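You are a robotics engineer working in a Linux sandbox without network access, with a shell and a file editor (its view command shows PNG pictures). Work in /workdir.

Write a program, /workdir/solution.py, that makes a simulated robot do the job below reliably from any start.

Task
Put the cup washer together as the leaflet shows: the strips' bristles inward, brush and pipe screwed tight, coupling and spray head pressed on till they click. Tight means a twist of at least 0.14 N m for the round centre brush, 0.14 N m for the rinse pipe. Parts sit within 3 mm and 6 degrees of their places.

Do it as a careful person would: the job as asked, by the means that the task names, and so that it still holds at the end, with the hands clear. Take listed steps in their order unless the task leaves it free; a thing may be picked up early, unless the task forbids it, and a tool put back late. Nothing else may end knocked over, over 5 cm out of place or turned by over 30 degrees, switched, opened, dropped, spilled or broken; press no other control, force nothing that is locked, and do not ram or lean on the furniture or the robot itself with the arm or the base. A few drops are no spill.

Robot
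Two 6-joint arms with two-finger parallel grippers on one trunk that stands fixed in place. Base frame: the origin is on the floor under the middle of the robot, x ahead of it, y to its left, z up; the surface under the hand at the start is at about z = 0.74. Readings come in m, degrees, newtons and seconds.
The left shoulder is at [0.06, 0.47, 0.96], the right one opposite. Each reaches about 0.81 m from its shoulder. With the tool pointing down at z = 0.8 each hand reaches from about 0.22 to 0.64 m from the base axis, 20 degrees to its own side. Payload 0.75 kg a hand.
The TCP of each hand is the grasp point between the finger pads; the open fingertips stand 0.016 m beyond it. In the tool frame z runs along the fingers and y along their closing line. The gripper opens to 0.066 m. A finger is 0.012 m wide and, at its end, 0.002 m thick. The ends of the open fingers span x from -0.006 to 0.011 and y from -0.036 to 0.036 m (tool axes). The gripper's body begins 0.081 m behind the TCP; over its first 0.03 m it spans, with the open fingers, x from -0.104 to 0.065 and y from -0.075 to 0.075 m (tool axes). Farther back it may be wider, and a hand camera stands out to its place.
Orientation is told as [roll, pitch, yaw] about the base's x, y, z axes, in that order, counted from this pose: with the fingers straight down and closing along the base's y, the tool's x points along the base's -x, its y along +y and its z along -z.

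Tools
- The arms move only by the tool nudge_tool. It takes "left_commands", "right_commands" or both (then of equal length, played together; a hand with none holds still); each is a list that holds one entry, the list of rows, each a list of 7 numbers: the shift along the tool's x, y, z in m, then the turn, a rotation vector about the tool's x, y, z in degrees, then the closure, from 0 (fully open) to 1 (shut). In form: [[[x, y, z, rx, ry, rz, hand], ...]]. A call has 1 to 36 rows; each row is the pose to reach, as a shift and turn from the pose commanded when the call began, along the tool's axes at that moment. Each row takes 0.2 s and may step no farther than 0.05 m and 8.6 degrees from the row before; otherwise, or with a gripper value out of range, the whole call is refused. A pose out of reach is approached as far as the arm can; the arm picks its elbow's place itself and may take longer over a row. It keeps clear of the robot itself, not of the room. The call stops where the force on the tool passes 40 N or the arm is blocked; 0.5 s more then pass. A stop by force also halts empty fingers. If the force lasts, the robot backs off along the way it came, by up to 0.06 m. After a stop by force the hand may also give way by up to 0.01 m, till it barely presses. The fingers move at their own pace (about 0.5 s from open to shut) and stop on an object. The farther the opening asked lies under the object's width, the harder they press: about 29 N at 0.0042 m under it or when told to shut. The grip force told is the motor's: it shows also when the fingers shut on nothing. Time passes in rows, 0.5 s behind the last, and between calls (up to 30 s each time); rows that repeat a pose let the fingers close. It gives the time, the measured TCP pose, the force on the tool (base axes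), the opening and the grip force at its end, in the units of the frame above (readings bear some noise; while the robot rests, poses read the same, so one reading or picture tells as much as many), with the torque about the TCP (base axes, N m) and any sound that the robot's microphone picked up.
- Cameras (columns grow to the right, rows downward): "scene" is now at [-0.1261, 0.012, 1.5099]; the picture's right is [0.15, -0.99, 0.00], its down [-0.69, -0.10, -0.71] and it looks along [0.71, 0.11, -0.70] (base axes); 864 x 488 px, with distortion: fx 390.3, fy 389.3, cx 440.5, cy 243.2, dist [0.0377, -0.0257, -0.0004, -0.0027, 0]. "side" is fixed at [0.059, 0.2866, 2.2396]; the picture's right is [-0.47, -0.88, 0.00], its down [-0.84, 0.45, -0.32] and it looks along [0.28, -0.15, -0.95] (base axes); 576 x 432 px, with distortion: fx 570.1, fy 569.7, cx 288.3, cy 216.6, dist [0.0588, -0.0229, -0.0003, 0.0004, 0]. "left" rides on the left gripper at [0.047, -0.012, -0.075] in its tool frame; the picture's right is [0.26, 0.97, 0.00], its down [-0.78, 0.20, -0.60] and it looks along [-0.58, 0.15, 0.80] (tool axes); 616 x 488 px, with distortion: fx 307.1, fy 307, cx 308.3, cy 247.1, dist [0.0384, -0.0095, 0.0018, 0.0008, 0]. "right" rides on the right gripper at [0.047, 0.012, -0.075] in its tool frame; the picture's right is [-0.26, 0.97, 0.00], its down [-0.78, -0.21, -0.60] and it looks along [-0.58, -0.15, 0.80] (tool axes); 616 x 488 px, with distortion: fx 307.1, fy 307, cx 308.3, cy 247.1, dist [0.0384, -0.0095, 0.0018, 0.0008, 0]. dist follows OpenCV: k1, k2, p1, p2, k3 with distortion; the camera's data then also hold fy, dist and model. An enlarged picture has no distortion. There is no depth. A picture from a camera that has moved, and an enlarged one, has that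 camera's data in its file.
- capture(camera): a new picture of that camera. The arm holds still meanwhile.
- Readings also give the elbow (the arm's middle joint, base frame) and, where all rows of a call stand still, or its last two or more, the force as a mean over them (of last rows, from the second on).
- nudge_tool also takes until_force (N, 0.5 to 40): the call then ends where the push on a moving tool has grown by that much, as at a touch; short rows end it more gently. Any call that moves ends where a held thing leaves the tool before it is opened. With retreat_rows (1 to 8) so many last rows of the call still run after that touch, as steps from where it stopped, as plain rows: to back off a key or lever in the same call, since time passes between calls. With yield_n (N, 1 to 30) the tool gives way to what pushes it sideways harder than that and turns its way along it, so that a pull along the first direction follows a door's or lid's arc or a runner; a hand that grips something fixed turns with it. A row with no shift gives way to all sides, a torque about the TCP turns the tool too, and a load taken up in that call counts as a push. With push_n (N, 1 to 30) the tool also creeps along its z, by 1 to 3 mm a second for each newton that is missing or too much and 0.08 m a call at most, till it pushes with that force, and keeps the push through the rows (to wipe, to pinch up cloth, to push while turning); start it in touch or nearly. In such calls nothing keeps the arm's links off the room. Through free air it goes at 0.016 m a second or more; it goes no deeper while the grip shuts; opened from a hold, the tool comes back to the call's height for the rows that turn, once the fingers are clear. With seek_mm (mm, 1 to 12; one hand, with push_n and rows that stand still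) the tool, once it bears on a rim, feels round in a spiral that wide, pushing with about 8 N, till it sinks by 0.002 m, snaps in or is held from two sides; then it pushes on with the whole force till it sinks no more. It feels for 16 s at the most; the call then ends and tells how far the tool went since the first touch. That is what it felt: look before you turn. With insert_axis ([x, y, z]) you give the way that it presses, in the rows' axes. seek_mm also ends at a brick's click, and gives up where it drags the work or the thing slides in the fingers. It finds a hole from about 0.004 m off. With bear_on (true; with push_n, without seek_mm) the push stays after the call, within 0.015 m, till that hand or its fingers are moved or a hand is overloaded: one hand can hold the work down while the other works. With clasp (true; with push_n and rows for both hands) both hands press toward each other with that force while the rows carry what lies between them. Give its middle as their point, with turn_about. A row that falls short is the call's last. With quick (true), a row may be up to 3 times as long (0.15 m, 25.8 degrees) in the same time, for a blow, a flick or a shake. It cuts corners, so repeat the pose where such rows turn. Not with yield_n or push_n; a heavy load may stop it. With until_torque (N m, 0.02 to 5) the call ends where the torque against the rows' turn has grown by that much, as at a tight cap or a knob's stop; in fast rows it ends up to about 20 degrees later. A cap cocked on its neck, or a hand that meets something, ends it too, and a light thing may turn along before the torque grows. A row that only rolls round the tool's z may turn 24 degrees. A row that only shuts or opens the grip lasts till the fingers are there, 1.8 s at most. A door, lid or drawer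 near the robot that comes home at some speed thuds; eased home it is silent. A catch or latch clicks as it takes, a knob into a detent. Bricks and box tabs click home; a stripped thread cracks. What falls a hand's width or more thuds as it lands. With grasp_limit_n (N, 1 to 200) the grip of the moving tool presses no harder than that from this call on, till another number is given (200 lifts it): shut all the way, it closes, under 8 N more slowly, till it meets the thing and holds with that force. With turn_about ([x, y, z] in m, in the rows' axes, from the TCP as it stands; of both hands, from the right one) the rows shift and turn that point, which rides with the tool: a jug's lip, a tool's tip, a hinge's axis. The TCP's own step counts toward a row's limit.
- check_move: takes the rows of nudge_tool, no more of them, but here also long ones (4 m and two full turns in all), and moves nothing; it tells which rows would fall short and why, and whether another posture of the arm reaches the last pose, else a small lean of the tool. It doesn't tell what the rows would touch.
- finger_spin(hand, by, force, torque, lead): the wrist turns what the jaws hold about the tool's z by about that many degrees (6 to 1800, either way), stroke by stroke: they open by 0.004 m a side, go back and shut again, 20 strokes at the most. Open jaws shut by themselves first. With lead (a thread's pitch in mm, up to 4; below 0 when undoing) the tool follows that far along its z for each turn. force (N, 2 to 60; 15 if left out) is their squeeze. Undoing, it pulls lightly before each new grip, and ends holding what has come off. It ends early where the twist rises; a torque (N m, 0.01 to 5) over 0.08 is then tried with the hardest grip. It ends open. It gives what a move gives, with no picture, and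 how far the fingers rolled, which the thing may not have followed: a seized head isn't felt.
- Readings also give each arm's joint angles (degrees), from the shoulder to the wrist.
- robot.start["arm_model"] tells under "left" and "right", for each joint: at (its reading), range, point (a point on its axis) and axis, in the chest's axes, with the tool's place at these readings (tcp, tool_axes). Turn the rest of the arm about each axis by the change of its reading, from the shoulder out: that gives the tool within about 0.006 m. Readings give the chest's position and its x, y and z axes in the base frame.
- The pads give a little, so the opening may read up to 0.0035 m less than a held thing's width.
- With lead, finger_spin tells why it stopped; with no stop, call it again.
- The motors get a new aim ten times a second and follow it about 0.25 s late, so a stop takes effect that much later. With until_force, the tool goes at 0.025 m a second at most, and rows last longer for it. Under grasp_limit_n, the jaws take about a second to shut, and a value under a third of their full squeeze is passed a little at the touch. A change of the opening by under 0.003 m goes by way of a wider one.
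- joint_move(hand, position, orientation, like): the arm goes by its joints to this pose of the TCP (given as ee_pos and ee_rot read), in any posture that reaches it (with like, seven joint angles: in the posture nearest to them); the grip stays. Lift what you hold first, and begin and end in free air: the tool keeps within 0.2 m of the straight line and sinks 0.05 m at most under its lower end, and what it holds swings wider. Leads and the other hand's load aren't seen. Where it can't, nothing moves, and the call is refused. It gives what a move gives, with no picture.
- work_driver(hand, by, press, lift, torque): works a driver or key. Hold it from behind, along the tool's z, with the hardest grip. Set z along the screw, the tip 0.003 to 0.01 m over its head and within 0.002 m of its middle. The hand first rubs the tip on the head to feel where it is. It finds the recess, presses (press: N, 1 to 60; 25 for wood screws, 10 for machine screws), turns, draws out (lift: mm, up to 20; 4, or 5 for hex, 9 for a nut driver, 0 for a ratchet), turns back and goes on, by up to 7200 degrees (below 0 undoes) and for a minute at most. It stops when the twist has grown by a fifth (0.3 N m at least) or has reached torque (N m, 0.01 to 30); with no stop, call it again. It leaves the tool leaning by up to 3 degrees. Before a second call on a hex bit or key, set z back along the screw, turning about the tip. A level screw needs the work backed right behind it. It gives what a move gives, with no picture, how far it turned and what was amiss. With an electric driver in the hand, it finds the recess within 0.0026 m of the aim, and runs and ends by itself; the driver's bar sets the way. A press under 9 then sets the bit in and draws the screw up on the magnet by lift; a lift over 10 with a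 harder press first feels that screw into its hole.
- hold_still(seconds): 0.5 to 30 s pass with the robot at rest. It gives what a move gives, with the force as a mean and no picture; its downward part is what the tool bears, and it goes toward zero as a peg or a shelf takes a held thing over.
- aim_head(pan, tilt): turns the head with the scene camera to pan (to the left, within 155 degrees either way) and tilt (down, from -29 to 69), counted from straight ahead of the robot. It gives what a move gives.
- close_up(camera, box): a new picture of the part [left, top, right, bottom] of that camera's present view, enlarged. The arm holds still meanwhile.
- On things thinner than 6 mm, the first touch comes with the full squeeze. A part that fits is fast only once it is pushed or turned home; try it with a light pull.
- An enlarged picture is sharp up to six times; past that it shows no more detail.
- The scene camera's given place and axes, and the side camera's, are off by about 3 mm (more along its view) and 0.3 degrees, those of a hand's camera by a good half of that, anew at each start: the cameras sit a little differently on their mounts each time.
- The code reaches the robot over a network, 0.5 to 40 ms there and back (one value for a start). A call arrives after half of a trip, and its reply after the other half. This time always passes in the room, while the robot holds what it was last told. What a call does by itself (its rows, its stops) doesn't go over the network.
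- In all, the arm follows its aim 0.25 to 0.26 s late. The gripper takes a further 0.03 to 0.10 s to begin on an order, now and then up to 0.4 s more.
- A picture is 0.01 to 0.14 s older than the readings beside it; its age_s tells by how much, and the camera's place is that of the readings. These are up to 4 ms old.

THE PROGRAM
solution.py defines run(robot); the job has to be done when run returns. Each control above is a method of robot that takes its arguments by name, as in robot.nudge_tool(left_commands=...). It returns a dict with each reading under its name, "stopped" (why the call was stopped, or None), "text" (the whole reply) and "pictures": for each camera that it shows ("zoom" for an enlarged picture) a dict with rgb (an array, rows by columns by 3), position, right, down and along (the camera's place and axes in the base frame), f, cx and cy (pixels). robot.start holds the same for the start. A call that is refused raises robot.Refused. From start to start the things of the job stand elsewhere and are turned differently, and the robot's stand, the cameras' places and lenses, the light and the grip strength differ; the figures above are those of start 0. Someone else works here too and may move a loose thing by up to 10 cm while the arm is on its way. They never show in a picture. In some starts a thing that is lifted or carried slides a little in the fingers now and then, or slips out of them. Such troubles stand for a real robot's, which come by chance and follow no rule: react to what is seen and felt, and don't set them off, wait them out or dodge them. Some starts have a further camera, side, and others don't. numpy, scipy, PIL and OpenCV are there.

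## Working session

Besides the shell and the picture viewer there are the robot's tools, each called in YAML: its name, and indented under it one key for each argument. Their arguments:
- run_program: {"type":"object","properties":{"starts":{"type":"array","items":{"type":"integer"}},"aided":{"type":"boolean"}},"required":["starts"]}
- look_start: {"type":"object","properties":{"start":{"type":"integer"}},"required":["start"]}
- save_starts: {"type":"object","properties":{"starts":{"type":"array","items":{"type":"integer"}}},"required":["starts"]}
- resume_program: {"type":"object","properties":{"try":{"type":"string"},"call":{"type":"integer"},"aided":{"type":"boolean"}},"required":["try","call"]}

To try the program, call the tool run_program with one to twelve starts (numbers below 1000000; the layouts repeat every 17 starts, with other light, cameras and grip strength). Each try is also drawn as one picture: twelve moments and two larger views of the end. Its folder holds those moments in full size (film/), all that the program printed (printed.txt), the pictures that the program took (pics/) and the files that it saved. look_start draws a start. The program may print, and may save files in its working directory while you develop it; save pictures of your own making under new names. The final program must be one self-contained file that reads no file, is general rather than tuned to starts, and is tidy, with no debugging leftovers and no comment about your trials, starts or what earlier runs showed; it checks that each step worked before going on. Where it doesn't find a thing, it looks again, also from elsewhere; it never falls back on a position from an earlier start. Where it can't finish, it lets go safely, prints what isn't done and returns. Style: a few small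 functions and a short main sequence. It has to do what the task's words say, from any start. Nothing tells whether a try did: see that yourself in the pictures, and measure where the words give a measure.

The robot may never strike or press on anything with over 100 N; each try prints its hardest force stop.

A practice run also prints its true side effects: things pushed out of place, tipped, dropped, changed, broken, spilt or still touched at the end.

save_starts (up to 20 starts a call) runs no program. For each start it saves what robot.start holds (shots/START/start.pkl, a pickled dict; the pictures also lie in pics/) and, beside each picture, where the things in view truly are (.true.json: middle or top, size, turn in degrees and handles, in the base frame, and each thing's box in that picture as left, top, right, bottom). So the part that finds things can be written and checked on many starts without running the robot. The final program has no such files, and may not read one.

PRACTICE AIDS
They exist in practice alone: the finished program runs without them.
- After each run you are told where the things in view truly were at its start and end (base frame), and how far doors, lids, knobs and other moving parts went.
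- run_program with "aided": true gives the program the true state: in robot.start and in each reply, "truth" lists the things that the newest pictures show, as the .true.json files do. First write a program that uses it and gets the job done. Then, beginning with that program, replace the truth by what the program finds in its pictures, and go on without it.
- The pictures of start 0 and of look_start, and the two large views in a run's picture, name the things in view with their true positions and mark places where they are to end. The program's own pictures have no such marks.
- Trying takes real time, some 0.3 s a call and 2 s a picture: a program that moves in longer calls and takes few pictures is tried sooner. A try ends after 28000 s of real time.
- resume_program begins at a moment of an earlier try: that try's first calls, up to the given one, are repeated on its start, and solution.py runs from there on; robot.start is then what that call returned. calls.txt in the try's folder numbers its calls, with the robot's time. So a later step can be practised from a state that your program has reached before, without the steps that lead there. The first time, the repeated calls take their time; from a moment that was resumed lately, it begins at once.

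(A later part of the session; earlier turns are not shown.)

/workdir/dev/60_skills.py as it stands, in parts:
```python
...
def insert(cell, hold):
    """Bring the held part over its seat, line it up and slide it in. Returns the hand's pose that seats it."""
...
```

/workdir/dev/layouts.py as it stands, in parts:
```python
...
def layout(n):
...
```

```bash
cd /workdir && cat dev/30_kin.py dev/40_arm.py dev/45_rig.py dev/50_plan.py
```

```text
# ---------------------------------------------------------------- the arms' kinematics

SHOULDER = {"left": np.array([0.06, 0.47, 0.96]), "right": np.array([0.06, -0.47, 0.96])}
UPPER, FORE, HAND, CRANK = 0.3059, 0.3, 0.1997, 11.31
DOWN = turn(y=180)
LOWEST, HIGHEST = np.array([-170, -95, 30, -120, 15, -168]), np.array([170, 66, 165, 120, 121, 168])
STIFFNESS = np.array([75, 265, 227, 56, 100, 60])  # N m per radian
DRAG = np.array([0.23, 0.6, 0.42, 0.1, 0.15, 0.22])  # degrees that a joint trails for its friction
WEIGHTS = np.array([[0, 0, 0], [3.5, 2.3, 0], [0, 2.3, 1.35], [0, 0, 0.42], [0, 0, 0.47], [0, 0, 0]])  # N m of level links


def chain(side, q):
    """The frames after each of the six joints, and that of the TCP."""
    links = (shift(*SHOULDER[side]) @ turn(z=q[0]), turn(y=q[1] + CRANK), shift(z=UPPER) @ turn(y=q[2] - CRANK),
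             turn(z=q[3]), shift(z=FORE) @ turn(y=q[4]), turn(z=q[5]), shift(z=HAND))
    return list(itertools.accumulate(links, np.matmul))


def forward(side, q):
    return chain(side, q)[-1]


def inverse(side, pose):
    """Joint angles (degrees, elbow up) for a TCP pose or an array of them; too far gives a straight elbow."""
    x, y, z = np.moveaxis(pose[..., :3, 3] - HAND * pose[..., :3, 2] - SHOULDER[side], -1, 0)
    far = np.minimum(np.sqrt(x * x + y * y + z * z), UPPER + FORE - 1e-6)
    inner = np.arccos(np.clip((UPPER ** 2 + far ** 2 - FORE ** 2) / (2 * UPPER * far), -1, 1))
    bend = np.arccos(np.clip((far ** 2 - UPPER ** 2 - FORE ** 2) / (2 * UPPER * FORE), -1, 1))
    heading, lean = np.arctan2(y, x), np.arctan2(np.hypot(x, y), z) - inner
    forearm = Rotation.from_euler("ZY", np.stack([heading, lean + bend], -1)).as_matrix()
    rest = np.swapaxes(forearm, -1, -2) @ pose[..., :3, :3]
    angles = (heading, lean, bend, np.arctan2(rest[..., 1, 2], rest[..., 0, 2]),
              np.arccos(np.clip(rest[..., 2, 2], -1, 1)), np.arctan2(rest[..., 2, 1], -rest[..., 2, 0]))
    return np.degrees(np.stack(angles, -1)) + (0, -CRANK, CRANK, 0, 0, 0)


def leeway(side, pose):
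    """How many degrees the joints keep from their limits; below zero the pose is out of reach."""
    q = inverse(side, pose)
    return np.minimum(q - LOWEST, HIGHEST - q).min(-1)


def give(side, q, push):
    """By how many degrees the joints yield to the arm's weight while the TCP pushes with this force."""
    *frames, tcp = chain(side, q)
    axes = np.array([frame[:3, k] for frame, k in zip(frames, (2, 1, 1, 2, 1, 2))])
    levers = axes @ np.cross(UP, [frames[1][:3, 2], frames[2][:3, 2], tcp[:3, 2]]).T
    torques = np.cross(axes, tcp[:3, 3] - np.array(frames)[:, :3, 3]) @ push - (levers * WEIGHTS).sum(1)
    return np.degrees(torques / STIFFNESS)


def pose_read(reply, side):
    pose = shift(*reply[side + "_ee_pos"])
    pose[:3, :3] = Rotation.from_euler("xyz", reply[side + "_ee_rot"], degrees=True).as_matrix()
    return pose @ DOWN


def tool_at(point, heading, tilt):
    """The TCP pose whose fingers close level and lean by tilt toward heading."""
    return shift(*point) @ turn(z=heading) @ turn(y=180 - tilt)


# ---------------------------------------------------------------- moving an arm

OPENING = 0.066


class Trouble(Exception):
    """A step did not work."""


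class Arm:
    """One soft arm. Its poses are true ones: the readings plus the joints' estimated offsets."""

    def __init__(self, robot, side):
        self.robot, self.side = robot, side
        self.offset, self.bias, self.closure, self.clicked = np.zeros(6), np.zeros(6), 0.0, False
        self.home = tool_at((0.28, np.copysign(0.55, SHOULDER[side][1]), 1.08), np.copysign(20, SHOULDER[side][1]), 0)
        self.note(robot.start)
        self.aim = self.read + give(side, self.read, np.zeros(3))

    def note(self, reply):
        self.reply, self.read = reply, inverse(self.side, pose_read(reply, self.side))
        self.width, self.force = reply[self.side + "_gripper_width"], np.array(reply[self.side + "_contact_force"])
        self.clicked = self.clicked or "click" in reply["text"]

    @property
    def pose(self):
        return forward(self.side, self.read + self.offset)

    def reset(self, pose):
        """Go to a pose by the joints, after which the commanded pose is known exactly."""
        angles = Rotation.from_matrix((pose @ DOWN)[:3, :3]).as_euler("xyz", degrees=True)
        self.note(self.robot.joint_move(hand=self.side, position=pose[:3, 3].tolist(), orientation=angles.tolist()))
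        self.aim = inverse(self.side, pose)

    def send(self, aims, **options):
        """Play commanded joint angles as rows, with rows between where the steps are too long."""
        rows = []
        for before, aim in zip([self.aim, *aims], aims):
            poses = [forward(self.side, q) for q in np.linspace(before, aim, 13 if norm(aim - before) > 9 else 2)]
            steps = np.array([gap(a, b) for a, b in zip(poses, poses[1:])])
            count = max(norm(steps[:, :3]).max() / 0.046, norm(steps[:, 3:]).max() / 8.2) * len(steps)
            rows += list(np.linspace(before, aim, int(count) + 2)[1:])
        for first in range(0, len(rows), 36):
            steps = [inv(forward(self.side, self.aim)) @ forward(self.side, q) for q in rows[first:first + 36]]
            commands = [[[*step[:3, 3].tolist(), *rotvec(step).tolist(), self.closure] for step in steps]]
            self.note(self.robot.nudge_tool(**{self.side + "_commands": commands}, **options))
            self.aim = rows[first:first + 36][-1]
            if self.reply["stopped"]:
                self.aim = self.read
                return

    def follow(self, path, pushes=None, free=True):
        """Lead the joints along a path of true angles, aiming ahead by what weight, push and friction take.

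        In free air, what they fall short teaches the bias.
        """
        path, aims = np.array(path) - self.offset, []
        pushes = np.zeros((len(path), 3)) if pushes is None else pushes
        for before, q, push in zip([self.read, *path], path, pushes):
            way, rest = np.clip((q - before) / 0.1, -1, 1), q + give(self.side, q, push) + self.bias
            aims.append(rest + DRAG * way)
        self.send(aims + [aims[-1]] * 2 + [rest])
        if free and not self.reply["stopped"]:
            self.bias += 0.4 * np.clip(path[-1] - self.read, -1, 1) * np.abs(way)

    def track(self, goal, step=0.012):
        """The joint angles along the straight way to a pose."""
        start, way = self.pose, gap(self.pose, goal)
        count = int(max(norm(way[:3]) / step, norm(way[3:]) / 6)) + 1
        return [inverse(self.side, twist(way * (k + 1) / count, start[:3, 3]) @ start) for k in range(count)]

    def line(self, goal, step=0.012, free=True):
        self.follow(self.track(goal, step), free=free)

    def settle(self, goal, within=0.0012, tries=3):
        """Go to a pose, and again while the hand ends too far from it."""
        for _ in range(tries):
            self.line(goal)
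            if norm(gap(self.pose, goal)[:3]) < within:
                return

    def press(self, force, aside=(0, 0)):
        """Push down with this force from where the hand stands."""
        self.follow([self.read + self.offset] * 2, np.tile((*aside, -force), (2, 1)), free=False)

    def grip(self, opening):
        self.closure = float(np.clip(1 - opening / OPENING, 0, 1))
        self.send([self.aim] * 3)


# ---------------------------------------------------------------- cameras and calibration

LOCKED = 0.45
BLOCKS = {"left": [1, 1, 1.5, 3, 3, 3], "right": [1, 1, 1.5, 3, 3, 3],
          "left camera": [0.001] * 3 + [0.2] * 3, "right camera": [0.001] * 3 + [0.2] * 3,
          "scene camera": [0.003, 0.003, 0.005, 0.3, 0.3, 0.3], "washer": [0, 0, 0.0003, 0, 0, 0]}


class Rig:
    """The cameras, with a Kalman filter for the joints' offsets, the cameras' mounts and the washer's place."""

    def __init__(self, robot, arms):
        self.robot, self.arms = robot, arms
        self.state, self.covariance = np.zeros((len(BLOCKS), 6)), np.diag(np.ravel(list(BLOCKS.values())) ** 2)
        self.lenses = {name: View(robot.start["pictures"][name]) for name in ("left", "right", "scene")}
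        self.shape = WASHER
        self.mounts = {side: inv(pose_read(robot.start, side)) @ self.lenses[side].pose for side in arms}

    @property
    def washer(self):
        return shift(z=TABLE) @ shift(*self.state[-1, :3]) @ turn(*self.state[-1, 3:])

    def doubt(self, distance):
        """Allow for the washer to have slid by about this much."""
        self.covariance[-6:, -6:] += np.diag([distance, distance, 0, 0, 0, 300 * distance]) ** 2

    def place_washer(self, pose):
        self.state[-1, [0, 1, 5]] = *pose[:2, 3], bearing(pose[:3, 0])
        self.doubt(0.01)

    def true_camera(self, name, given, state):
        block = dict(zip(BLOCKS, state))
        if name in self.arms:
            read = self.arms[name].read
            given = forward(name, read + block[name]) @ inv(forward(name, read)) @ given
        return given @ twist(block[name + " camera"], np.zeros(3))

    def camera_in_hand(self, side):
        return self.mounts[side] @ twist(dict(zip(BLOCKS, self.state))[side + " camera"], np.zeros(3))

    def look(self, name, points=None, least=0.25):
        """An enlarged picture of some points, or of all that the camera sees."""
        lens = self.lenses[name]
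        if name in self.arms:
            lens.pose = self.arms[name].pose @ self.mounts[name]
        middle, half = lens.size / 2, lens.size / 2
        if points is not None:
            pixels = lens.project(points).clip(0, lens.size)
            half = half * np.clip((np.ptp(pixels, axis=0) / lens.size).max(), least, 1)
            middle = np.clip((pixels.min(0) + pixels.max(0)) / 2, half, lens.size - half)
        box = np.r_[middle - half, middle + half].round().astype(int).tolist()
        view = View(self.robot.close_up(camera=name, box=box)["pictures"]["zoom"])
        view.name, view.given = name, view.pose
        view.pose = lens.pose = self.true_camera(name, view.given, self.state)
        if name in self.arms:
            view.hand = hand_shape(self.arms[name].width), inv(self.mounts[name])
        return view

    def expect(self, view):
        """How the washer's pose in the view, as a step about the camera, depends on the filter's state."""
        def seen(state):
            washer = shift(z=TABLE) @ shift(*state[-1, :3]) @ turn(*state[-1, 3:])
            return view.pose @ inv(self.true_camera(view.name, view.given, state)) @ washer
        steps = 1e-4 * np.eye(self.state.size).reshape(-1, *self.state.shape)
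        return np.array([gap(self.washer, seen(self.state + step), view.pose[:3, 3]) for step in steps]).T / 1e-4

    def lock(self, view, others=()):
        """Fit the washer in a view, learn from it and set the view's pose by it. Returns the share of edges found."""
        eye, slopes = view.pose[:3, 3], self.expect(view)
        wobble = np.diag(np.r_[[0.0008] * 3, [0.25] * 3] ** 2) * (1 if view.name in self.arms else 0.02)
        expected = slopes @ self.covariance @ slopes.T + wobble
        sigma = 1.5 * np.sqrt(np.diag(expected))
        pose, share, covariance = fit(self.shape, self.washer, [view], sigma, eye, others)
        for roll in (0, -0.7 * sigma[5], 0.7 * sigma[5]) if share < 0.7 else ():
            rolled = view.pose @ turn(z=roll) @ inv(view.pose) @ self.washer
            for right, down in best_shifts(self.shape, rolled, view, 30 + view.f * np.radians(sigma[3:].max()), others):
                guess = view.pose @ turn(*np.degrees([-down, right]) / view.f) @ inv(view.pose) @ rolled
                other = fit(self.shape, guess, [view], sigma, eye, others, self.washer)
                pose, share, covariance = other if other[1] > share else (pose, share, covariance)
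        if share > LOCKED:
            gain = self.covariance @ slopes.T @ np.linalg.inv(expected + covariance)
            self.state += (gain @ gap(self.washer, pose, eye)).reshape(self.state.shape)
            self.covariance -= gain @ slopes @ self.covariance
            self.arms["left"].offset, self.arms["right"].offset = self.state[:2]
            view.pose = self.washer @ inv(pose) @ view.pose
        return share


def find_washer(view):
    """The washer's pose from its blue outline in a view of the whole table, or None."""
    red, green, blue = np.moveaxis(cv2.resize(view.rgb, view.size // 3, interpolation=cv2.INTER_AREA).astype(int), -1, 0)
    mask = cv2.morphologyEx(((blue > 1.45 * red + 4) & (blue > green)).astype(np.uint8), cv2.MORPH_OPEN, np.ones((3, 3)))
    count, labels, stats, middles = cv2.connectedComponentsWithStats(mask)
    if count < 2:
        return None
    largest = 1 + stats[1:, cv2.CC_STAT_AREA].argmax()
    mask, guesses = labels == largest, []
    middle = view.on_plane(3 * middles[largest], TABLE + 0.05)
    for yaw in range(0, 360, 10):
        pose = shift(*middle[:2], TABLE) @ turn(z=yaw)
        drawn = np.argwhere(view.silhouette(WASHER, pose, 3))
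        if len(drawn):
            pose = shift(*(middle - view.on_plane(3 * drawn.mean(0)[::-1], TABLE + 0.05))) @ pose
            drawn = view.silhouette(WASHER, pose, 3) > 0
            guesses.append(((drawn & mask).sum() / (drawn | mask).sum(), pose))
    guesses = sorted(guesses, key=lambda guess: -guess[0])[:4]
    fits = [fit(WASHER, pose, [view], np.array([0.02, 0.02, 0, 0, 0, 8]), spreads=(9, 9, 6, 6, 4, 3, 2, 1.5)) for _, pose in guesses]
    pose, share, _ = max(fits, key=lambda result: result[1], default=(None, 0, None))
    return pose if share > 0.3 else None


# ---------------------------------------------------------------- choosing grasps

ALOFT = TABLE + 0.23
REACH = 0.596


@dataclass
class Kind:
    """How a kind of part is held and where it goes, in millimetres."""
    width: float  # between the fingers
    tips: float  # height of the fingertips on the part
    seat: tuple  # its foot in the washer's frame, when it is set down
    mouth: float  # how far above that it begins to slide in
    home: float = 0  # how much deeper it is pressed or screwed
    folds: int = 24  # how often it looks the same in one turn
    pull: float = 0  # how far it must be drawn out of its stand
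    shaft: float = 0  # how far it must come straight down before its mouth


KINDS = {
    "cage": Kind(24, 19, (*CAGE, 34), 12),
    "sieve": Kind(12, 11.5, (*SIEVE, 34), 7),
    "coupling": Kind(28, 4, (*NIPPLE, 41), 15, home=3),
    "brush": Kind(26, 128, (*POT, 46), 9, home=6, pull=16, shaft=100),
    "strip": Kind(24, 123, (*POT, 34), 118, folds=1, pull=20),
    "ring": Kind(21, 12, (*POT, 146), 28),
    "pipe": Kind(14, 85, (*STUD, 52), 6, home=6, pull=16),
    "sleeve": Kind(24, 6, (*STUD, 66), 105),
    "rest": Kind(26, 3.5, (*STUD, 92), 79, folds=4),
    "head": Kind(24, 3.5, (*STUD, 160), 11, home=3),
}


class Part:
    def __init__(self, name, channel=0):
        self.name, self.kind, self.shape = name, KINDS[name], SHAPES[name]
        self.seat = shift(*MM * np.array(self.kind.seat))
        if name == "strip":
            self.seat = self.seat @ turn(z=45 + 90 * channel) @ shift(x=0.052) @ turn(z=180)
        self.pose, self.placed = None, False
        self.spins = np.array([turn(z=360 * k / self.kind.folds) for k in range(self.kind.folds)])

    def grasps(self):
        """The TCP poses on the part, each with its tilt and the width that it spans."""
        headings = {"strip": (0, 90, 180, 270), "rest": (45,), "ring": (90, 270)}.get(self.name, (0,))
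        at = (0.058 if self.name == "ring" else 0, 0, self.kind.tips * MM)
        for heading, tilt in itertools.product(headings, range(-50, 61, 10)):
            width = 6 if self.name == "strip" and heading % 180 else self.kind.width
            yield pinch(at, heading, tilt), tilt, width * MM


def pinch(point, heading, tilt):
    """The TCP pose whose pads lie on the vertical through a point, with their lowest corner as high as the point."""
    pose = tool_at(point, heading, tilt) @ shift(-0.003, 0, -0.007)
    return shift(z=point[2] - apply(pose, [(0, 0, 0.016), (0.008, 0, 0.016)])[:, 2].min()) @ pose


def block_points(low, high):
    """Points about a centimetre apart on the faces of a box (millimetres)."""
    points = np.array(list(itertools.product(*(np.linspace(a, b, int(2 + (b - a) / 14)) for a, b in zip(low, high)))))
    return points[((points == low) | (points == high)).any(1)]


BODY = MM * np.vstack([block_points(*corners) for corners in BODY_BOXES])


def hand_points(opening):
    """Points on the hand in the tool's frame, and the margin that each is to keep."""
    tips = [(0, 0, 16), (8, 0, 16), (0, 2, 16), (8, 2, 16)]
    finger = np.linspace(tips, [(-28, 3, -52), (29, 3, -52), (-28, 28, -52), (29, 28, -52)], 10).reshape(-1, 3) * MM
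    points = np.vstack([finger + (0, opening / 2, 0), finger * (1, -1, 1) - (0, opening / 2, 0), BODY])
    return points, np.interp(points[:, 2], (-0.08, 0.016), (0.008, 0.0018))


def clearance(poses, points, margins, bodies):
    """By how many times their margins (up to three) the points keep off the bodies, for each pose."""
    points = points @ np.swapaxes(poses[:, :3, :3], 1, 2) + poses[:, None, :3, 3]
    nearest = np.full(points.shape[:2], 1.0)
    for shape, pose in bodies:
        cloud = apply(pose, np.vstack(shape.clouds))
        close = ((points > cloud.min(0) - 0.025) & (points < cloud.max(0) + 0.025)).all(-1)
        if close.any():
            nearest[close] = np.minimum(nearest[close], shape.distance(apply(inv(pose), points[close])))
    return np.minimum(nearest / margins, 3).min(1)


def raised(side, poses, height):
    """The poses so much higher, and drawn toward the shoulder as far as the arm's length demands."""
    poses = shift(z=height) @ poses
    wrist = poses[..., :3, 3] - HAND * poses[..., :3, 2] - SHOULDER[side]
    share = np.sqrt(REACH ** 2 - wrist[..., 2:] ** 2) / norm(wrist[..., :2])[..., None]
    poses[..., :2, 3] -= wrist[..., :2] * (1 - np.minimum(share, 1))
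    return poses


def heights(pose, load):
    """The steps of height from a pose to where the hand, with a load that hangs so far below it, clears everything."""
    climb = max(ALOFT + load - pose[2, 3], 0.02)
    return np.linspace(0, climb, int(climb / 0.025) + 2)


def comfort(side, poses, straight, opening, bodies, load=0.0):
    """How good it is to come down to each pose, straight for the last stretch; -inf where it can't be done."""
    slack = np.minimum(leeway(side, poses), leeway(side, shift(z=straight) @ poses))
    room, able = np.full(len(poses), 3.0), slack > 0
    for height in heights(poses[0], load):
        if able.any():
            above = raised(side, poses[able], height)
            room[able] = np.minimum(room[able], clearance(above, *hand_points(opening), bodies)) * (leeway(side, above) > 0)
            able &= room > 1
    return np.where(able, np.minimum(slack, 15) / 5 + room - np.abs(inverse(side, poses)[:, 3]) / 60, -np.inf)
```

```bash
cd /workdir && cat dev/60_skills.py dev/log.py dev/begin.py dev/e8.py dev/build.sh dev/tools.py dev/util.py dev/layouts.py dev/shownotes.py
```

```text
# ---------------------------------------------------------------- picking and placing

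GAPE = 0.016


class Cell:
    """The robot and all that is known of the things on the table."""

    def __init__(self, robot):
        self.robot = robot
        self.arms = {side: Arm(robot, side) for side in SHOULDER}
        self.rig = Rig(robot, self.arms)
        self.parts = [Part(name, k) for name in KINDS for k in range(4 if name == "strip" else 1)]
        self.stands = []

    def other(self, arm):
        return next(other for other in self.arms.values() if other is not arm)

    def bodies(self, but=None):
        """The parts and stands as (shape, pose) pairs."""
        poses = [self.rig.washer @ part.seat if part.placed else part.pose for part in self.parts]
        return [(part.shape, pose) for part, pose in zip(self.parts, poses) if part is not but and pose is not None] + self.stands

    def obstacles(self, but=None):
        return [TABLE_TOP, (WASHER, self.rig.washer), *self.bodies(but)]


@dataclass
class Hold:
    """A part in a hand: grasp is the TCP's pose on the part, spin the part's turn in its seat."""
    arm: Arm
    part: Part
    grasp: np.ndarray
    width: float
    spin: np.ndarray

    @property
    def pose(self):
        return self.arm.pose @ inv(self.grasp)

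    def bodies(self):
        """The part and the hand around it, as they hide things from other cameras."""
        hand = hand_shape(self.arm.width)
        for corners in BODY_BOXES:
            hand.box(*corners)
        return [(self.part.shape, self.pose), (hand, self.arm.pose)]


def choose_hold(cell, part, goal, depth, sides=tuple(SHOULDER)):
    """The best way for one hand to take the part and bring it down on goal, and the part's pose to match; or None."""
    options, obstacles = [], cell.obstacles(part)
    for side, (grasp, tilt, width) in itertools.product(sides, part.grasps()):
        pick = comfort(side, part.pose @ part.spins @ grasp, part.kind.pull * MM + 0.02, width + GAPE, obstacles, grasp[2, 3])
        if pick.max() > -np.inf:
            place = comfort(side, goal @ part.spins @ grasp, depth + 0.015, width + GAPE / 2, obstacles, grasp[2, 3])
            hold = Hold(cell.arms[side], part, grasp, width, part.spins[place.argmax()])
            options.append((pick.max() + place.max() - abs(tilt - 10) / 12, hold, part.pose @ part.spins[pick.argmax()]))
    score, hold, pose = max(options, key=lambda option: option[0], default=(-np.inf, None, None))
    if score == -np.inf:
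        return None
    part.pose = pose
    return hold


def rise(arm, load=0.0):
    arm.follow([inverse(arm.side, raised(arm.side, arm.pose, height)) for height in heights(arm.pose, load)[1:]])


def swing(arm, goal):
    """The joint angles that lead to a pose, on a way that sinks no lower than its ends."""
    floor, end = min(arm.pose[2, 3], goal[2, 3]), inverse(arm.side, goal)
    start = arm.read + arm.offset
    poses = [forward(arm.side, q) for q in np.linspace(start, end, int(np.abs(end - start).max() / 15) + 2)[1:]]
    return [inverse(arm.side, raised(arm.side, pose, max(floor - pose[2, 3], 0))) for pose in poses]


def come_over(arm, goal, load=0.0):
    """Swing over a pose and come down to it."""
    top, *descent = [raised(arm.side, goal, height) for height in heights(goal, load)[::-1]]
    arm.follow(swing(arm, top) + [inverse(arm.side, pose) for pose in descent])


def park(arm):
    if arm.pose[2, 3] < ALOFT - 0.005:
        rise(arm)
    arm.follow(swing(arm, arm.home))


def around(shape, pose, margin):
    cloud = apply(pose, np.vstack(shape.clouds))
    return np.vstack([cloud + margin * step for step in ring_of(4)])


def spot(cell, hold, reach):
    """Find the loose part anew with the hand's camera, up to reach from where it was thought to be."""
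    part, arm = hold.part, hold.arm
    view = cell.rig.look(arm.side, around(part.shape, part.pose, reach + 0.01), least=0.5)
    others, middle = cell.obstacles(part)[1:], apply(part.pose, (0, 0, part.kind.tips * MM))
    pixels = view.f * reach / norm(middle - view.pose[:3, 3])
    guesses = [shift(*view.on_plane(view.project(middle) + step, middle[2]) - middle) @ part.pose
               for step in best_shifts(part.shape, part.pose, view, pixels, others)]
    lean = 1.5 if part.kind.pull else 0.2
    sigma = np.array([reach, reach, 0.002, lean, lean, 4 * (part.kind.folds < 24)])
    fits = [fit(part.shape, guess, [view], sigma, middle, others, part.pose) for guess in guesses + [part.pose]]
    pose, share, _ = max(fits, key=lambda result: result[1])
    note("spot", view, part, pose, share)
    if share < 0.3:
        raise Trouble(f"the {part.name} is not where it was seen")
    part.pose = pose


def take(cell, hold):
    arm, part = hold.arm, hold.part
    arm.closure = 1 - (hold.width + GAPE) / OPENING
    top = np.vstack(part.shape.clouds)[:, 2].max() - part.kind.tips * MM
    come_over(arm, raised(arm.side, part.pose @ hold.grasp, top + 0.02))
    spot(cell, hold, 0.012)
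    arm.settle(shift(z=top + 0.002) @ part.pose @ hold.grasp, 0.002)
    spot(cell, hold, 0.004)
    arm.settle(part.pose @ hold.grasp, 0.0016)
    hold.grasp = inv(part.pose) @ arm.pose
    arm.grip(0)
    note("width", arm.width, hold.width)
    if abs(arm.width + 0.0015 - hold.width) > 0.004:
        raise Trouble(f"the fingers missed the {part.name}")


def pick(cell, hold):
    arm, part = hold.arm, hold.part
    take(cell, hold)
    arm.line(shift(z=part.kind.pull * MM + 0.015) @ arm.pose, 0.008)
    part.pose = None
    rise(arm, hold.grasp[2, 3])


def watch(cell, hold):
    """Bring the other hand to where its camera sees the held part and its seat from the side."""
    arm, rig, foot = cell.other(hold.arm), cell.rig, hold.pose[:3, 3]
    lens, (held, hand), options = rig.lenses[arm.side], hold.bodies(), []
    sightline = bearing(foot - (hold.arm.pose @ rig.mounts[hold.arm.side])[:3, 3])
    for aside, distance, tilt in itertools.product(range(-45, 46, 15), (0.28, 0.36), (10, 25, 40)):
        heading = bearing(foot - SHOULDER[arm.side]) + aside
        pose = tool_at((*foot[:2], ALOFT + 0.03), heading, 0) @ shift(x=distance) @ turn(y=-tilt)
        apart = norm(apply(hold.arm.pose, np.outer((0, -0.1, -0.2), UP))[:, None] - apply(pose, np.outer((0, -0.1), UP))).min()
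        if leeway(arm.side, pose) > 3 and apart > 0.24 and pose[0, 3] > 0.16:
            lens.pose = pose @ rig.mounts[arm.side]
            part_edges = visible_edges(*held, lens, [hand, (rig.shape, rig.washer), *cell.bodies()])[0]
            seat_edges = visible_edges(rig.shape, rig.washer, lens, [held, hand, *cell.bodies()])[0]
            seen = np.sqrt(len(part_edges) * (norm(seat_edges - foot) < 0.05).sum())
            options.append((seen * abs(np.sin(np.radians(heading - sightline))) * (1 + tilt / 200) / distance ** 0.5, pose))
    if options:
        arm.closure = 0
        arm.follow(swing(arm, max(options, key=lambda option: option[0])[1]))


def sight(cell, hold):
    """Measure the held part against the washer, with the cameras of both hands. Returns its pose."""
    arm, part, rig = hold.arm, hold.part, cell.rig
    near = rig.look(arm.side, np.vstack([around(part.shape, shift(z=z) @ hold.pose, 0.04) for z in (0, -0.03)]), least=0.6)
    hand = near.pose @ inv(rig.camera_in_hand(arm.side))
    spin = 2 * (part.kind.folds < 24)
    prior = hand @ inv(hold.grasp)
    pose, share, _ = fit(part.shape, hand @ inv(hold.grasp), [near], np.array([0.002, 0.002, 0.001, 1.5, 1.5, spin]), hand[:3, 3])
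    note("held", near, part, pose, share, prior)
    if share < 0.25:
        raise Trouble(f"the {part.name} is not seen in the fingers")
    hold.grasp, in_camera = inv(pose) @ hand, inv(near.pose) @ pose
    share = rig.lock(near, [(part.shape, pose), *cell.bodies()])
    note("lock", near, part, near.pose @ in_camera, share, rig.washer, part.seat)
    on_washer, camera = inv(rig.washer) @ near.pose @ in_camera, inv(rig.washer) @ near.pose
    far = rig.look(cell.other(arm).side, around(part.shape, hold.pose, 0.05), least=0.25)
    held, fingers = hold.bodies()
    share = rig.lock(far, [held, fingers, *cell.bodies()])
    note("far", far, part, rig.washer @ on_washer, share, rig.washer, part.seat, fingers[1], arm.width)
    pose, camera = rig.washer @ on_washer, rig.washer @ camera
    if share > LOCKED:
        ray = unit(pose[:3, 3] - camera[:3, 3])
        axes = np.c_[unit(np.cross(ray, UP)), unit(np.cross(ray, np.cross(ray, UP))), ray]
        better, share, _ = fit(part.shape, pose, [far], np.array([0.0003, 0.0005, 0.003, 1.5, 0.3, 0.3]),
                               others=[fingers, (rig.shape, rig.washer), *cell.bodies()], axes=axes)
        note("both", far, part, better, share, rig.washer, part.seat, fingers[1], arm.width, pose)
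        pose = better if share > 0.35 else pose
    return pose


def line_up(cell, hold, height):
    """Hover with the part so high over its seat. Returns the hand's pose that would seat it."""
    for _ in range(3):
        pose = sight(cell, hold)
        seated = cell.rig.washer @ hold.part.seat @ hold.spin @ inv(pose) @ hold.arm.pose
        error = gap(pose, shift(z=height) @ cell.rig.washer @ hold.part.seat @ hold.spin)
        hold.arm.settle(shift(z=height) @ seated, 0.0009, 4)
        if norm(error[:3]) < 0.004 and norm(error[3:]) < 1.5:
            break
    return seated


def enter(hold, seated):
    """Lower the part gently into the mouth of its seat. Tells whether it went in."""
    arm, mouth = hold.arm, hold.part.kind.mouth * MM
    arm.line(shift(z=mouth - 0.0055) @ seated, 0.002, free=False)
    note("entered", gap(shift(z=mouth) @ seated, arm.pose), arm.force)
    if arm.pose[2, 3] - seated[2, 3] > mouth - 0.004:
        arm.press(5)
        note("nudged", gap(shift(z=mouth) @ seated, arm.pose), arm.force)
    return arm.pose[2, 3] - seated[2, 3] < mouth - 0.004


def insert(cell, hold):
    """Bring the held part over its seat, line it up and slide it in. Returns the hand's pose that seats it."""
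    arm, part = hold.arm, hold.part
    mouth, shaft = part.kind.mouth * MM, part.kind.shaft * MM
    come_over(arm, shift(z=mouth + shaft + 0.012) @ cell.rig.washer @ part.seat @ hold.spin @ hold.grasp, hold.grasp[2, 3])
    watch(cell, hold)
    if shaft:
        line_up(cell, hold, mouth + shaft + 0.012)
        arm.line(shift(z=-shaft) @ arm.pose)
    for miss in (0 * UP, 0 * UP, *0.0014 * ring_of(5)[[0, 2, 4, 1, 3]], *0.0026 * ring_of(7)):
        seated = shift(*miss) @ line_up(cell, hold, mouth + 0.003)
        if miss.any():
            arm.settle(shift(z=mouth + 0.003) @ seated, 0.0009)
        if enter(hold, seated):
            break
        arm.line(shift(z=mouth + 0.003) @ seated, free=False)
    else:
        raise Trouble(f"the {part.name} does not go in")
    seated = shift(*(arm.pose - seated)[:2, 3]) @ seated
    arm.line(shift(z=-0.002) @ seated, 0.006, free=False)
    note("down", gap(seated, arm.pose), arm.force)
    return seated


def release(hold):
    hold.arm.press(0)
    hold.arm.grip(hold.width + GAPE / 2)




import pickle
class Log:
    def __init__(self, robot):
        self.robot, self.start, self.Refused, self.log = robot, robot.start, robot.Refused, []
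        global LOG
        LOG = self
        self.truth = robot.start.get('truth')
        self.add('start', {}, robot.start)
    def add(self, name, kw, r):
        d = {k: v for k, v in r.items() if k != 'pictures'}
        d['pictures'] = {c: {k: v for k, v in p.items() if k != 'rgb'} for c, p in (r.get('pictures') or {}).items()}
        self.log.append((name, kw, d))
        if r.get('truth'): self.truth = r['truth']
    def __getattr__(self, name):
        def call(**kw):
            r = getattr(self.robot, name)(**kw)
            self.add(name, kw, r)
            return r
        return call
    def save(self):
        pickle.dump(self.log, open('log.pkl', 'wb')); pickle.dump(NOTES, open('notes.pkl', 'wb'))
    def true(self, name):
        return [t for t in self.truth if name in t['name']]
np.set_printoptions(precision=2, suppress=True, linewidth=200)

NOTES = []
def g6(g): return np.round(np.asarray(g) * [1e3, 1e3, 1e3, 1, 1, 1], 1)
def note(tag, *a):
    n = len(LOG.log) - 1
    if a and isinstance(a[0], View):
        view, part, pose, share = a[:4]
        NOTES.append(dict(tag=tag, n=n, name=part.name, pipe=CELL.rig.shape is not WASHER, cam=view.pose, pose=pose, share=share, width=ARMS[view.name].width if view.name in ARMS else None, hand=view.hand and view.hand[1], extra=a[4:]))
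        if tag == 'spot': print(n, ' spot', part.name, round(share, 2), g6(gap(part.pose, pose)))
        elif tag == 'held': print(n, ' held', round(share, 2), g6(gap(a[4], pose)), end='')
        elif tag == 'lock': print(' lock', round(share, 2), end='')
        elif tag == 'far': print(' far', round(share, 2), end='' if share > LOCKED else '\n')
        elif tag == 'both': print(' both', round(share, 2), g6(gap(a[8], pose))[:5], 'in seat', np.round(1e3 * (inv(a[4] @ a[5]) @ pose)[:3, 3], 1), np.degrees((inv(a[4] @ a[5]) @ pose)[:2, 2]).round(1))
        else: print(n, '', tag, part.name, round(share, 2))
    else: print(n, '', tag, *[g6(x) if isinstance(x, np.ndarray) and x.shape == (6,) else x for x in a])
TRUE = {'cage': 'tablet cage', 'sieve': 'sieve', 'coupling': 'coupling', 'brush': 'centre brush', 'strip': 'brush strip', 'ring': 'pot ring', 'pipe': 'rinse pipe', 'sleeve': 'valve sleeve', 'rest': 'cup rest', 'head': 'spray head'}
def true_poses(robot, name):
    ts = [t for t in robot.true(TRUE[name]) if 'holder' not in t['name']]
    return [shift(*t['centre'][:2], t['foot_top_z'][0]) @ turn(z=t['yaw'] - 90 * (name == 'strip')) @ shift(x=-0.009 * (name == 'strip')) for t in ts]
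def scene_look(rig):
    v = rig.look('scene', apply(rig.washer, MM * np.array([(x, y, z) for x in (-230, 230) for y in (-160, 160) for z in (0, 170)])))
    rig.place_washer(find_washer(v)); return rig.lock(v)
def calibrate(cell):
    for side, arm in cell.arms.items():
        c = cell.rig.washer[:3, 3]; h = bearing(c - SHOULDER[side])
        pose = raised(side, tool_at(c - 0.14 * unit((c - SHOULDER[side]) * (1, 1, 0)), h, 15), 0.23)
        arm.follow(swing(arm, pose)); v = cell.rig.look(side); print('calib', side, round(cell.rig.lock(v, cell.bodies()), 2), arm.offset); park(arm)
def begin(robot):
    global ARMS, CELL
    CELL = cell = Cell(robot); ARMS = cell.arms; rig = cell.rig
    for a in cell.arms.values(): a.reset(a.home)
    robot.aim_head(pan=0, tilt=50)
    v = rig.look('scene'); rig.place_washer(find_washer(v))
    for name in KINDS:
        for part, pose in zip([p for p in cell.parts if p.name == name], true_poses(robot, name)): part.pose = pose
    strips = [p.pose for p in cell.parts if p.name == 'strip']
    mid = np.mean([p[:3, 3] for p in strips], 0)
    cell.stands.append((Shape().box((-32, -103, 0), (32, 103, 34)), shift(*mid[:2], TABLE) @ turn(z=bearing(strips[0][:3, 0])) @ shift(x=0.003)))
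    b, p = [q.pose[:3, 3] for q in cell.parts if q.name in ('brush', 'pipe')]
    cell.stands.append((Shape().box((-82, -35, 0), (88, 35, 16)), shift(*(b + p)[:2] / 2, TABLE) @ turn(z=bearing(b - p))))
    scene_look(rig); calibrate(cell)
    return cell

def said(reply):
    keep = [l for l in reply['text'].split('\n') if not re.match(r'(t:|left|right|chest|head pan)', l)]
    return ' | '.join(keep)[:400]
import re
def P(cell, name, k=0): return [p for p in cell.parts if p.name == name][k]
def told(hold):
    part = hold.part
    print(part.name, hold.arm.side, 'tilt', round(np.degrees(np.arccos(-hold.grasp[2, 2]))), inverse(hold.arm.side, part.pose @ hold.grasp).round(), inverse(hold.arm.side, CELL.rig.washer @ part.seat @ hold.spin @ hold.grasp).round())
def truth_in_seat(cell, part):
    cell.rig.look('scene'); w = LOG.true('cup washer')[0]; W = shift(*w['centre'][:2], TABLE) @ turn(z=w['yaw'])
    for t in LOG.true(TRUE[part.name]):
        if 'holder' not in t['name']: print('   TRUE', t['name'], 'xy', (apply(inv(W), t['centre']) * 1e3)[:2].round(1), 'foot', round(t['foot_top_z'][0] * 1e3 - 740), 'tilt', t['tilt'], 'yaw', wrap(t['yaw'] - w['yaw']))
def click_home(cell, hold, seated):
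    arm = hold.arm; arm.clicked = False
    for attempt in range(2):
        aside = np.zeros(2)
        for f in (8, 14, 20, 26, 32):
            arm.press(f, aside); aside = aside + 0.6 * arm.force[:2]; note('pressed', f, gap(seated, arm.pose), arm.force, said(arm.reply))
            if arm.clicked: return
        release(hold); truth_in_seat(cell, hold.part); arm.settle(seated); arm.grip(0)
def screw(cell, part):
    part.placed = False; part.pose = cell.rig.washer @ part.seat
    grasp = pinch((0, 0, part.kind.tips * MM), 0, 0) @ shift(x=0.003)
    arm = max(cell.arms.values(), key=lambda a: leeway(a.side, shift(z=0.03) @ part.pose @ part.spins @ grasp).max())
    q = inverse(arm.side, part.pose @ grasp); start = forward(arm.side, np.r_[q[:5], -150])
    part.pose = start @ inv(grasp)
    hold = Hold(arm, part, grasp, part.kind.width * MM, np.eye(4)); print('screw', arm.side, q)
    take(cell, hold); q = arm.read + arm.offset; p0 = arm.pose
    for k in range(6):
        a0 = arm.read[5]
        arm.send([arm.aim + (0, 0, 0, 0, 0, 150 - arm.aim[5])], until_torque=0.15)
        note('stroke', round(arm.read[5] - a0), gap(p0, arm.pose), arm.width, arm.force, arm.reply[arm.side + '_moment'], said(arm.reply)); truth_in_seat(cell, part)
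        if arm.reply['stopped']:
            for step in (2, 2, 2, 4, 8, 16):
                arm.send([arm.aim + (0, 0, 0, 0, 0, step)] * 3); note('more', round(arm.read[5] - a0, 1), arm.width, arm.force, arm.reply[arm.side + '_moment'], said(arm.reply))
            truth_in_seat(cell, part); break
        arm.grip(hold.width + 0.008); arm.follow([q]); arm.settle(shift(z=-0.002 * (k + 1)) @ p0, 0.0015); arm.grip(0)
    release(hold); part.placed = True; part.seat = shift(z=-part.kind.home * MM) @ part.seat; park(arm)
    if part.name == 'pipe': cell.rig.shape = WASHER_WITH_PIPE
def do(cell, part):
    hold = choose_hold(cell, part, cell.rig.washer @ part.seat, (part.kind.mouth + part.kind.shaft) * MM)
    if hold is None: print(part.name, 'no hold'); return
    told(hold); arm = hold.arm
    try:
        pick(cell, hold); seated = insert(cell, hold)
        if part.name in ('coupling', 'head'): click_home(cell, hold, seated)
        sight(cell, hold); part.placed = True
    except Trouble as e: print('TROUBLE', e)
    release(hold); park(cell.other(arm)); park(arm)
    truth_in_seat(cell, part)
    if part.name in ('brush', 'pipe') and part.placed: screw(cell, part)
    cell.rig.doubt(0.001); scene_look(cell.rig)
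def run(robot):
    robot = Log(robot)
    try:
        cell = begin(robot)
        for name in ('coupling', 'brush') if cell.rig.washer[1, 3] > 0 else ('pipe', 'sleeve', 'rest', 'head'): do(cell, P(cell, name))
    finally:
        robot.save()
#!/bin/bash
# build.sh [dev file...]: final modules, plus the log wrapper and an experiment if named
cd /workdir
if [ $# -gt 0 ]; then cat dev/[0-8][0-9]_*.py dev/log.py dev/begin.py "$@" > solution.py; else cat dev/[0-9][0-9]_*.py > solution.py; fi
python3 -m py_compile solution.py && wc -l solution.py
import sys; sys.path.insert(0,'/workdir/dev')
from util import *
import time
for _f in sorted(glob.glob('/workdir/dev/[0-8][0-9]_*.py')): exec(open(_f).read())
np.set_printoptions(precision=2, suppress=True, linewidth=200)
def draw(view,items,name=None,scale=1,gamma=1):
    im=cv2.resize(view.rgb[:,:,::-1],None,fx=scale,fy=scale,interpolation=cv2.INTER_CUBIC); im=(255*(im/255)**gamma).astype(np.uint8)
    for k,(sh,pose) in enumerate(items):
        _,px,_,_=visible_edges(sh,pose,view,[i for j,i in enumerate(items) if j!=k])
        for u,v in (px+0.5)*scale-0.5: cv2.circle(im,(int(u*16),int(v*16)),13,(0,0,255) if sh in (WASHER,WASHER_WITH_PIPE) else (255,255,0),-1,cv2.LINE_AA,4)
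    if name: cv2.imwrite(name,im)
    return im
def show(g): return np.round(np.asarray(g)*[1e3,1e3,1e3,1,1,1],1)
import json, pickle, glob, os, sys
import numpy as np, cv2
def load(path):
    p = json.load(open(path[:-4] + '.json'))
    for k in ('position', 'right', 'down', 'along'): p[k] = np.array(p[k])
    p['rgb'] = cv2.imread(path)[:, :, ::-1].copy()
    return p
def unproj(p, u, v, z):
    d = p['right'] * (u - p['cx']) / p['f'] + p['down'] * (v - p['cy']) / p['f'] + p['along']
    t = (z - p['position'][2]) / d[2]
    return p['position'] + t * d, t / p['f']
import json, glob, numpy as np
NAMES={'blue cup washer':'washer','grey pot ring':'ring','orange tablet cage':'cage','drain sieve':'sieve','brass hose coupling':'coupling','round centre brush':'brush','rinse pipe':'pipe','white valve sleeve':'sleeve','green cup rest':'rest','yellow spray head':'head','brush strip':'strip','peg holder':'holder'}
def layout(n):
    seen=[]
    for f in sorted(glob.glob(f'/workdir/shots/{n}/pics/*.true.json')):
        d=json.load(open(f)); d=d if isinstance(d,list) else d.get('things',d)
        for t in d:
            c=t.get('centre') or t.get('top')
            if c and not any(s['name']==t['name'] and np.allclose(s.get('centre') or s.get('top'),c,atol=2e-3) for s in seen): seen.append(t)
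    return seen
# shownotes.py run cols n1 n2 ... : overlays of the fits noted at those calls -> view/a.png
from tools import *
def pics_of(run):
    L=pickle.load(open(run+'/log.pkl','rb')); files=sorted(glob.glob(run+'/pics/*_zoom.png')); calls=[n for n,l in enumerate(L) if l[0]=='close_up']
    off=len(files)-len(calls)
    return L,dict(zip(calls,files[off:]))
def view_of(nt,files):
    v=View(load(files[nt['n']])); v.pose=nt['cam']
    if nt['hand'] is not None: v.hand=hand_shape(nt['width']),nt['hand']
    return v
if __name__=='__main__':
    run=glob.glob(f'runs/{sys.argv[1]}*')[0]; cols=int(sys.argv[2]); L,files=pics_of(run); N=pickle.load(open(run+'/notes.pkl','rb')); tiles=[]
    for n in map(int,sys.argv[3:]):
        nts=[x for x in N if x['n']==n]
        if nts:
            nt=nts[-1]; v=view_of(nt,files); items=[(SHAPES[nt['name']],nt['pose'])]+([(WASHER_WITH_PIPE if nt.get('pipe') else WASHER,nt['extra'][0])] if nt['tag'] in('lock','far','both') else [])+([(hand_shape(nt['extra'][3]),nt['extra'][2])] if nt['tag'] in('far','both') else []); im=draw(v,items)
        else: im=cv2.imread(files[n])
        im=cv2.resize(im,(int(im.shape[1]*488/im.shape[0]),488))[:,:864]; cv2.putText(im,str(n),(5,18),0,0.6,(0,255,255),2); tiles.append(im)
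    w=max(t.shape[1] for t in tiles); tiles=[np.pad(t,((0,0),(0,w-t.shape[1]),(0,0))) for t in tiles]; tiles+=[tiles[0]*0]*(-len(tiles)%cols)
    M=np.vstack([np.hstack(tiles[i:i+cols]) for i in range(0,len(tiles),cols)]); s=min(1,1700/M.shape[1]); cv2.imwrite('view/a.png',cv2.resize(M,None,fx=s,fy=s,interpolation=cv2.INTER_AREA))
```

```bash
cd /workdir && cat dev/e6.py && cat start0/pics/000_scene.true.json 2>/dev/null | head -50; ls shots/0/pics; python3 - <<'E'
import sys; sys.path.insert(0,'dev')
from layouts import *
for t in layout(0): print(t)
E
```

```text
HITCH = {'cage': (CAGE, 46, 16), 'sieve': (SIEVE, 40.5, 19), 'boss': (STUD, 44, 13), 'nipple': (NIPPLE, 54, 7.5)}
def scene_look(rig):
    rig.lenses['scene'].pose = rig.true_camera('scene', rig.head, rig.state)
    v = rig.look('scene', apply(rig.washer, MM * np.array([(x, y, z) for x in (-230, 230) for y in (-160, 160) for z in (0, 170)])))
    W = find_washer(v); rig.place_washer(W); return rig.lock(v)
def tow(robot, rig, side, hitch, move, spin):
    a = rig.arms[side]; at, top, r = HITCH[hitch]
    P = apply(rig.washer, MM * np.array([*at, 32 + 3.5 + 15 if hitch != 'nipple' else 57]))
    opts = [(h, t) for h in range(0, 360, 15) for t in (0, 10, 20, 30, 40)]
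    poses = np.array([tool_at(P, h, t) @ shift(z=-0.016) for h, t in opts]); poses[:, :3, 3] = P - [0, 0, 0.015] - 0.016 * poses[:, :3, 2] - 0.004 * poses[:, :3, 0] + [0, 0, 0.001]
    ends = twist(np.r_[move, 0, 0, 0, spin], P) @ poses
    lee = np.minimum(np.minimum(leeway(side, poses), leeway(side, ends)), leeway(side, shift(z=0.07) @ poses))
    pot = Shape().tube(64.3, 32, 154, POT)
    clr = clearance(poses, 2 * r * MM + 0.016, [(pot, rig.washer)])
    score = np.minimum(lee, 12) + 600 * clr - 0.2 * np.array(opts)[:, 1] - 0.02 * np.abs(inverse(side, poses)[:, 5]) - 100 * (lee < 0) - 100 * (clr < 0.005)
    k = score.argmax(); g = inv(rig.washer) @ poses[k]; print(side, hitch, 'grasp', opts[k], 'lee', lee[k].round(), 'clr', clr[k].round(3))
    if score[k] < -50: return
    a.closure = 1 - (2 * r * MM + 0.018) / OPENING
    hi = shift(z=0.2) @ poses[k]
    while leeway(side, hi) < 0: hi = shift(*(0.01 * unit((SHOULDER[side] - P) * [1, 1, 0]))) @ hi
    a.swing(hi)
    for dz in (0.07, 0.03):
        a.line(shift(z=dz) @ rig.washer @ g, step=0.03); v = rig.look(side); p0 = v.pose; s = rig.lock(v); print('  lock', round(s, 2), gap(p0, v.pose) * [1e3, 1e3, 1e3, 1, 1, 1], a.offset)
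    a.settle(shift(z=0.015) @ rig.washer @ g); a.line(rig.washer @ g); a.grip(0); print('  width', a.width, 'err', gap(a.pose, rig.washer @ g) * [1e3, 1e3, 1e3, 1, 1, 1])
    rig.look(side)
    w0 = robot.true('washer')[0]; start = a.pose; goal = twist(np.r_[move, 0, 0, 0, spin], P) @ start
    F = 13 * unit(np.r_[move, 0])
    for it in range(3):
        path = a.track(goal, 0.008); path = [a.read + a.offset] * 4 + path + path[-1:] * 4
        pushes = np.outer(np.r_[0.4, 0.7, 0.9, np.ones(len(path) - 7), 1, 1, 1, 1], F)
        a.follow(path, pushes, free=False); e = gap(a.pose, goal)
        print('  towed: left', e * [1e3, 1e3, 1e3, 1, 1, 1], 'F', a.reply[side + '_contact_force'], a.reply[side + '_moment'], 'w', a.width, a.reply['stopped'])
        if norm(e[:2]) < 0.008 or a.reply['stopped']: break
        F = (norm(F) + 2) * unit(e[:3] * [1, 1, 0])
    a.follow([a.read + a.offset] * 3, np.outer([0.6, 0.3, 0], F), free=False)
    a.grip(2 * r * MM + 0.018); a.line(shift(z=0.07) @ a.pose, step=0.03)
    hi = shift(z=0.13) @ a.pose
    while leeway(side, hi) < 0: hi = shift(*(0.01 * unit((SHOULDER[side] - P) * [1, 1, 0]))) @ hi
    a.swing(hi); a.swing(a.home)
    s = scene_look(rig); w1 = robot.true('washer')[0]
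    print('  true', w0['centre'][:2], w0['yaw'], '->', w1['centre'][:2], w1['yaw'], 'est', rig.state[-1], round(s, 2))

def run(robot):
    robot = Log(robot)
    try:
        arms = {s: Arm(robot, s) for s in ('left', 'right')}; rig = Rig(robot, arms)
        for a in arms.values(): a.reset(a.home)
        robot.aim_head(pan=0, tilt=50)
        v = rig.look('scene'); rig.head = v.given; rig.place_washer(find_washer(v)); print(scene_look(rig), rig.state[-1], robot.true('washer'))
        if rig.state[-1, 0] > 0.6:
            tow(robot, rig, 'left', 'cage', [-0.10, 0.0], 0)
            tow(robot, rig, 'right', 'nipple', [0.0, -0.07], 15)
        else:
            tow(robot, rig, 'left', 'cage', [-0.07, 0.04], 0)
            tow(robot, rig, 'right', 'sieve', [0.07, -0.01], 20)
            tow(robot, rig, 'right', 'boss', [-0.02, 0.07], 15)
    finally:
        robot.save()
000_left.json
000_left.png
000_left.true.json
000_right.json
000_right.png
000_right.true.json
000_scene.json
000_scene.png
000_scene.true.json
000_side.json
000_side.png
000_side.true.json
{'name': 'blue cup washer', 'centre': [0.483, 0.097, 0.817], 'size': [0.296, 0.16, 0.154], 'yaw': -178.0, 'tilt': 0, 'foot_top_z': [0.74, 0.894]}
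{'name': 'brush strip', 'centre': [0.654, 0.471, 0.826], 'size': [0.024, 0.024, 0.14], 'yaw': -114.0, 'tilt': 2, 'foot_top_z': [0.755, 0.896]}
{'name': 'brush strip', 'centre': [0.633, 0.424, 0.826], 'size': [0.024, 0.024, 0.14], 'yaw': -114.0, 'tilt': 2, 'foot_top_z': [0.755, 0.896], 'box': [-9, 281, 22, 309]}
{'name': 'brush strip', 'centre': [0.612, 0.377, 0.826], 'size': [0.024, 0.024, 0.14], 'yaw': -114.0, 'tilt': 2, 'foot_top_z': [0.755, 0.896]}
{'name': 'brush strip', 'centre': [0.59, 0.329, 0.826], 'size': [0.024, 0.024, 0.14], 'yaw': -114.0, 'tilt': 2, 'foot_top_z': [0.755, 0.896]}
{'name': 'grey pot ring', 'centre': [0.405, 0.35, 0.757], 'size': [0.137, 0.137, 0.034], 'yaw': -15.0, 'tilt': 0, 'foot_top_z': [0.74, 0.774]}
{'name': 'drain sieve', 'centre': [0.403, -0.091, 0.754], 'size': [0.03, 0.03, 0.028], 'yaw': -177.0, 'tilt': 0, 'foot_top_z': [0.74, 0.768]}
{'name': 'orange tablet cage', 'centre': [0.431, -0.044, 0.759], 'size': [0.024, 0.024, 0.038], 'yaw': -11.0, 'tilt': 0, 'foot_top_z': [0.74, 0.778]}
{'name': 'white valve sleeve', 'centre': [0.38, -0.311, 0.753], 'size': [0.024, 0.024, 0.026], 'yaw': -26.0, 'tilt': 0, 'foot_top_z': [0.74, 0.766]}
{'name': 'green cup rest', 'centre': [0.374, -0.207, 0.749], 'size': [0.092, 0.092, 0.018], 'yaw': 94.0, 'tilt': 0, 'foot_top_z': [0.74, 0.758]}
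{'name': 'round centre brush', 'centre': [0.552, -0.07, 0.831], 'size': [0.056, 0.056, 0.151], 'yaw': 63.0, 'tilt': 0, 'foot_top_z': [0.756, 0.907]}
{'name': 'brass hose coupling', 'centre': [0.29, 0.201, 0.768], 'size': [0.028, 0.028, 0.056], 'yaw': -167.0, 'tilt': 0, 'foot_top_z': [0.74, 0.796]}
{'name': 'rinse pipe', 'centre': [0.512, -0.15, 0.818], 'size': [0.026, 0.026, 0.125], 'yaw': 63.0, 'tilt': 0, 'foot_top_z': [0.756, 0.881]}
{'name': 'yellow spray head', 'centre': [0.283, -0.1, 0.751], 'size': [0.024, 0.024, 0.022], 'yaw': 52.0, 'tilt': 0, 'foot_top_z': [0.74, 0.762]}
{'name': 'peg holder', 'centre': [0.533, -0.107, 0.755], 'size': [0.17, 0.07, 0.031], 'yaw': -117.0, 'tilt': 0, 'foot_top_z': [0.74, 0.771]}
{'name': 'mustard dip', 'centre': [0.365, -0.39, 0.751], 'size': [0.049, 0.049, 0.022], 'yaw': -93.0, 'tilt': 0, 'foot_top_z': [0.74, 0.762]}
```

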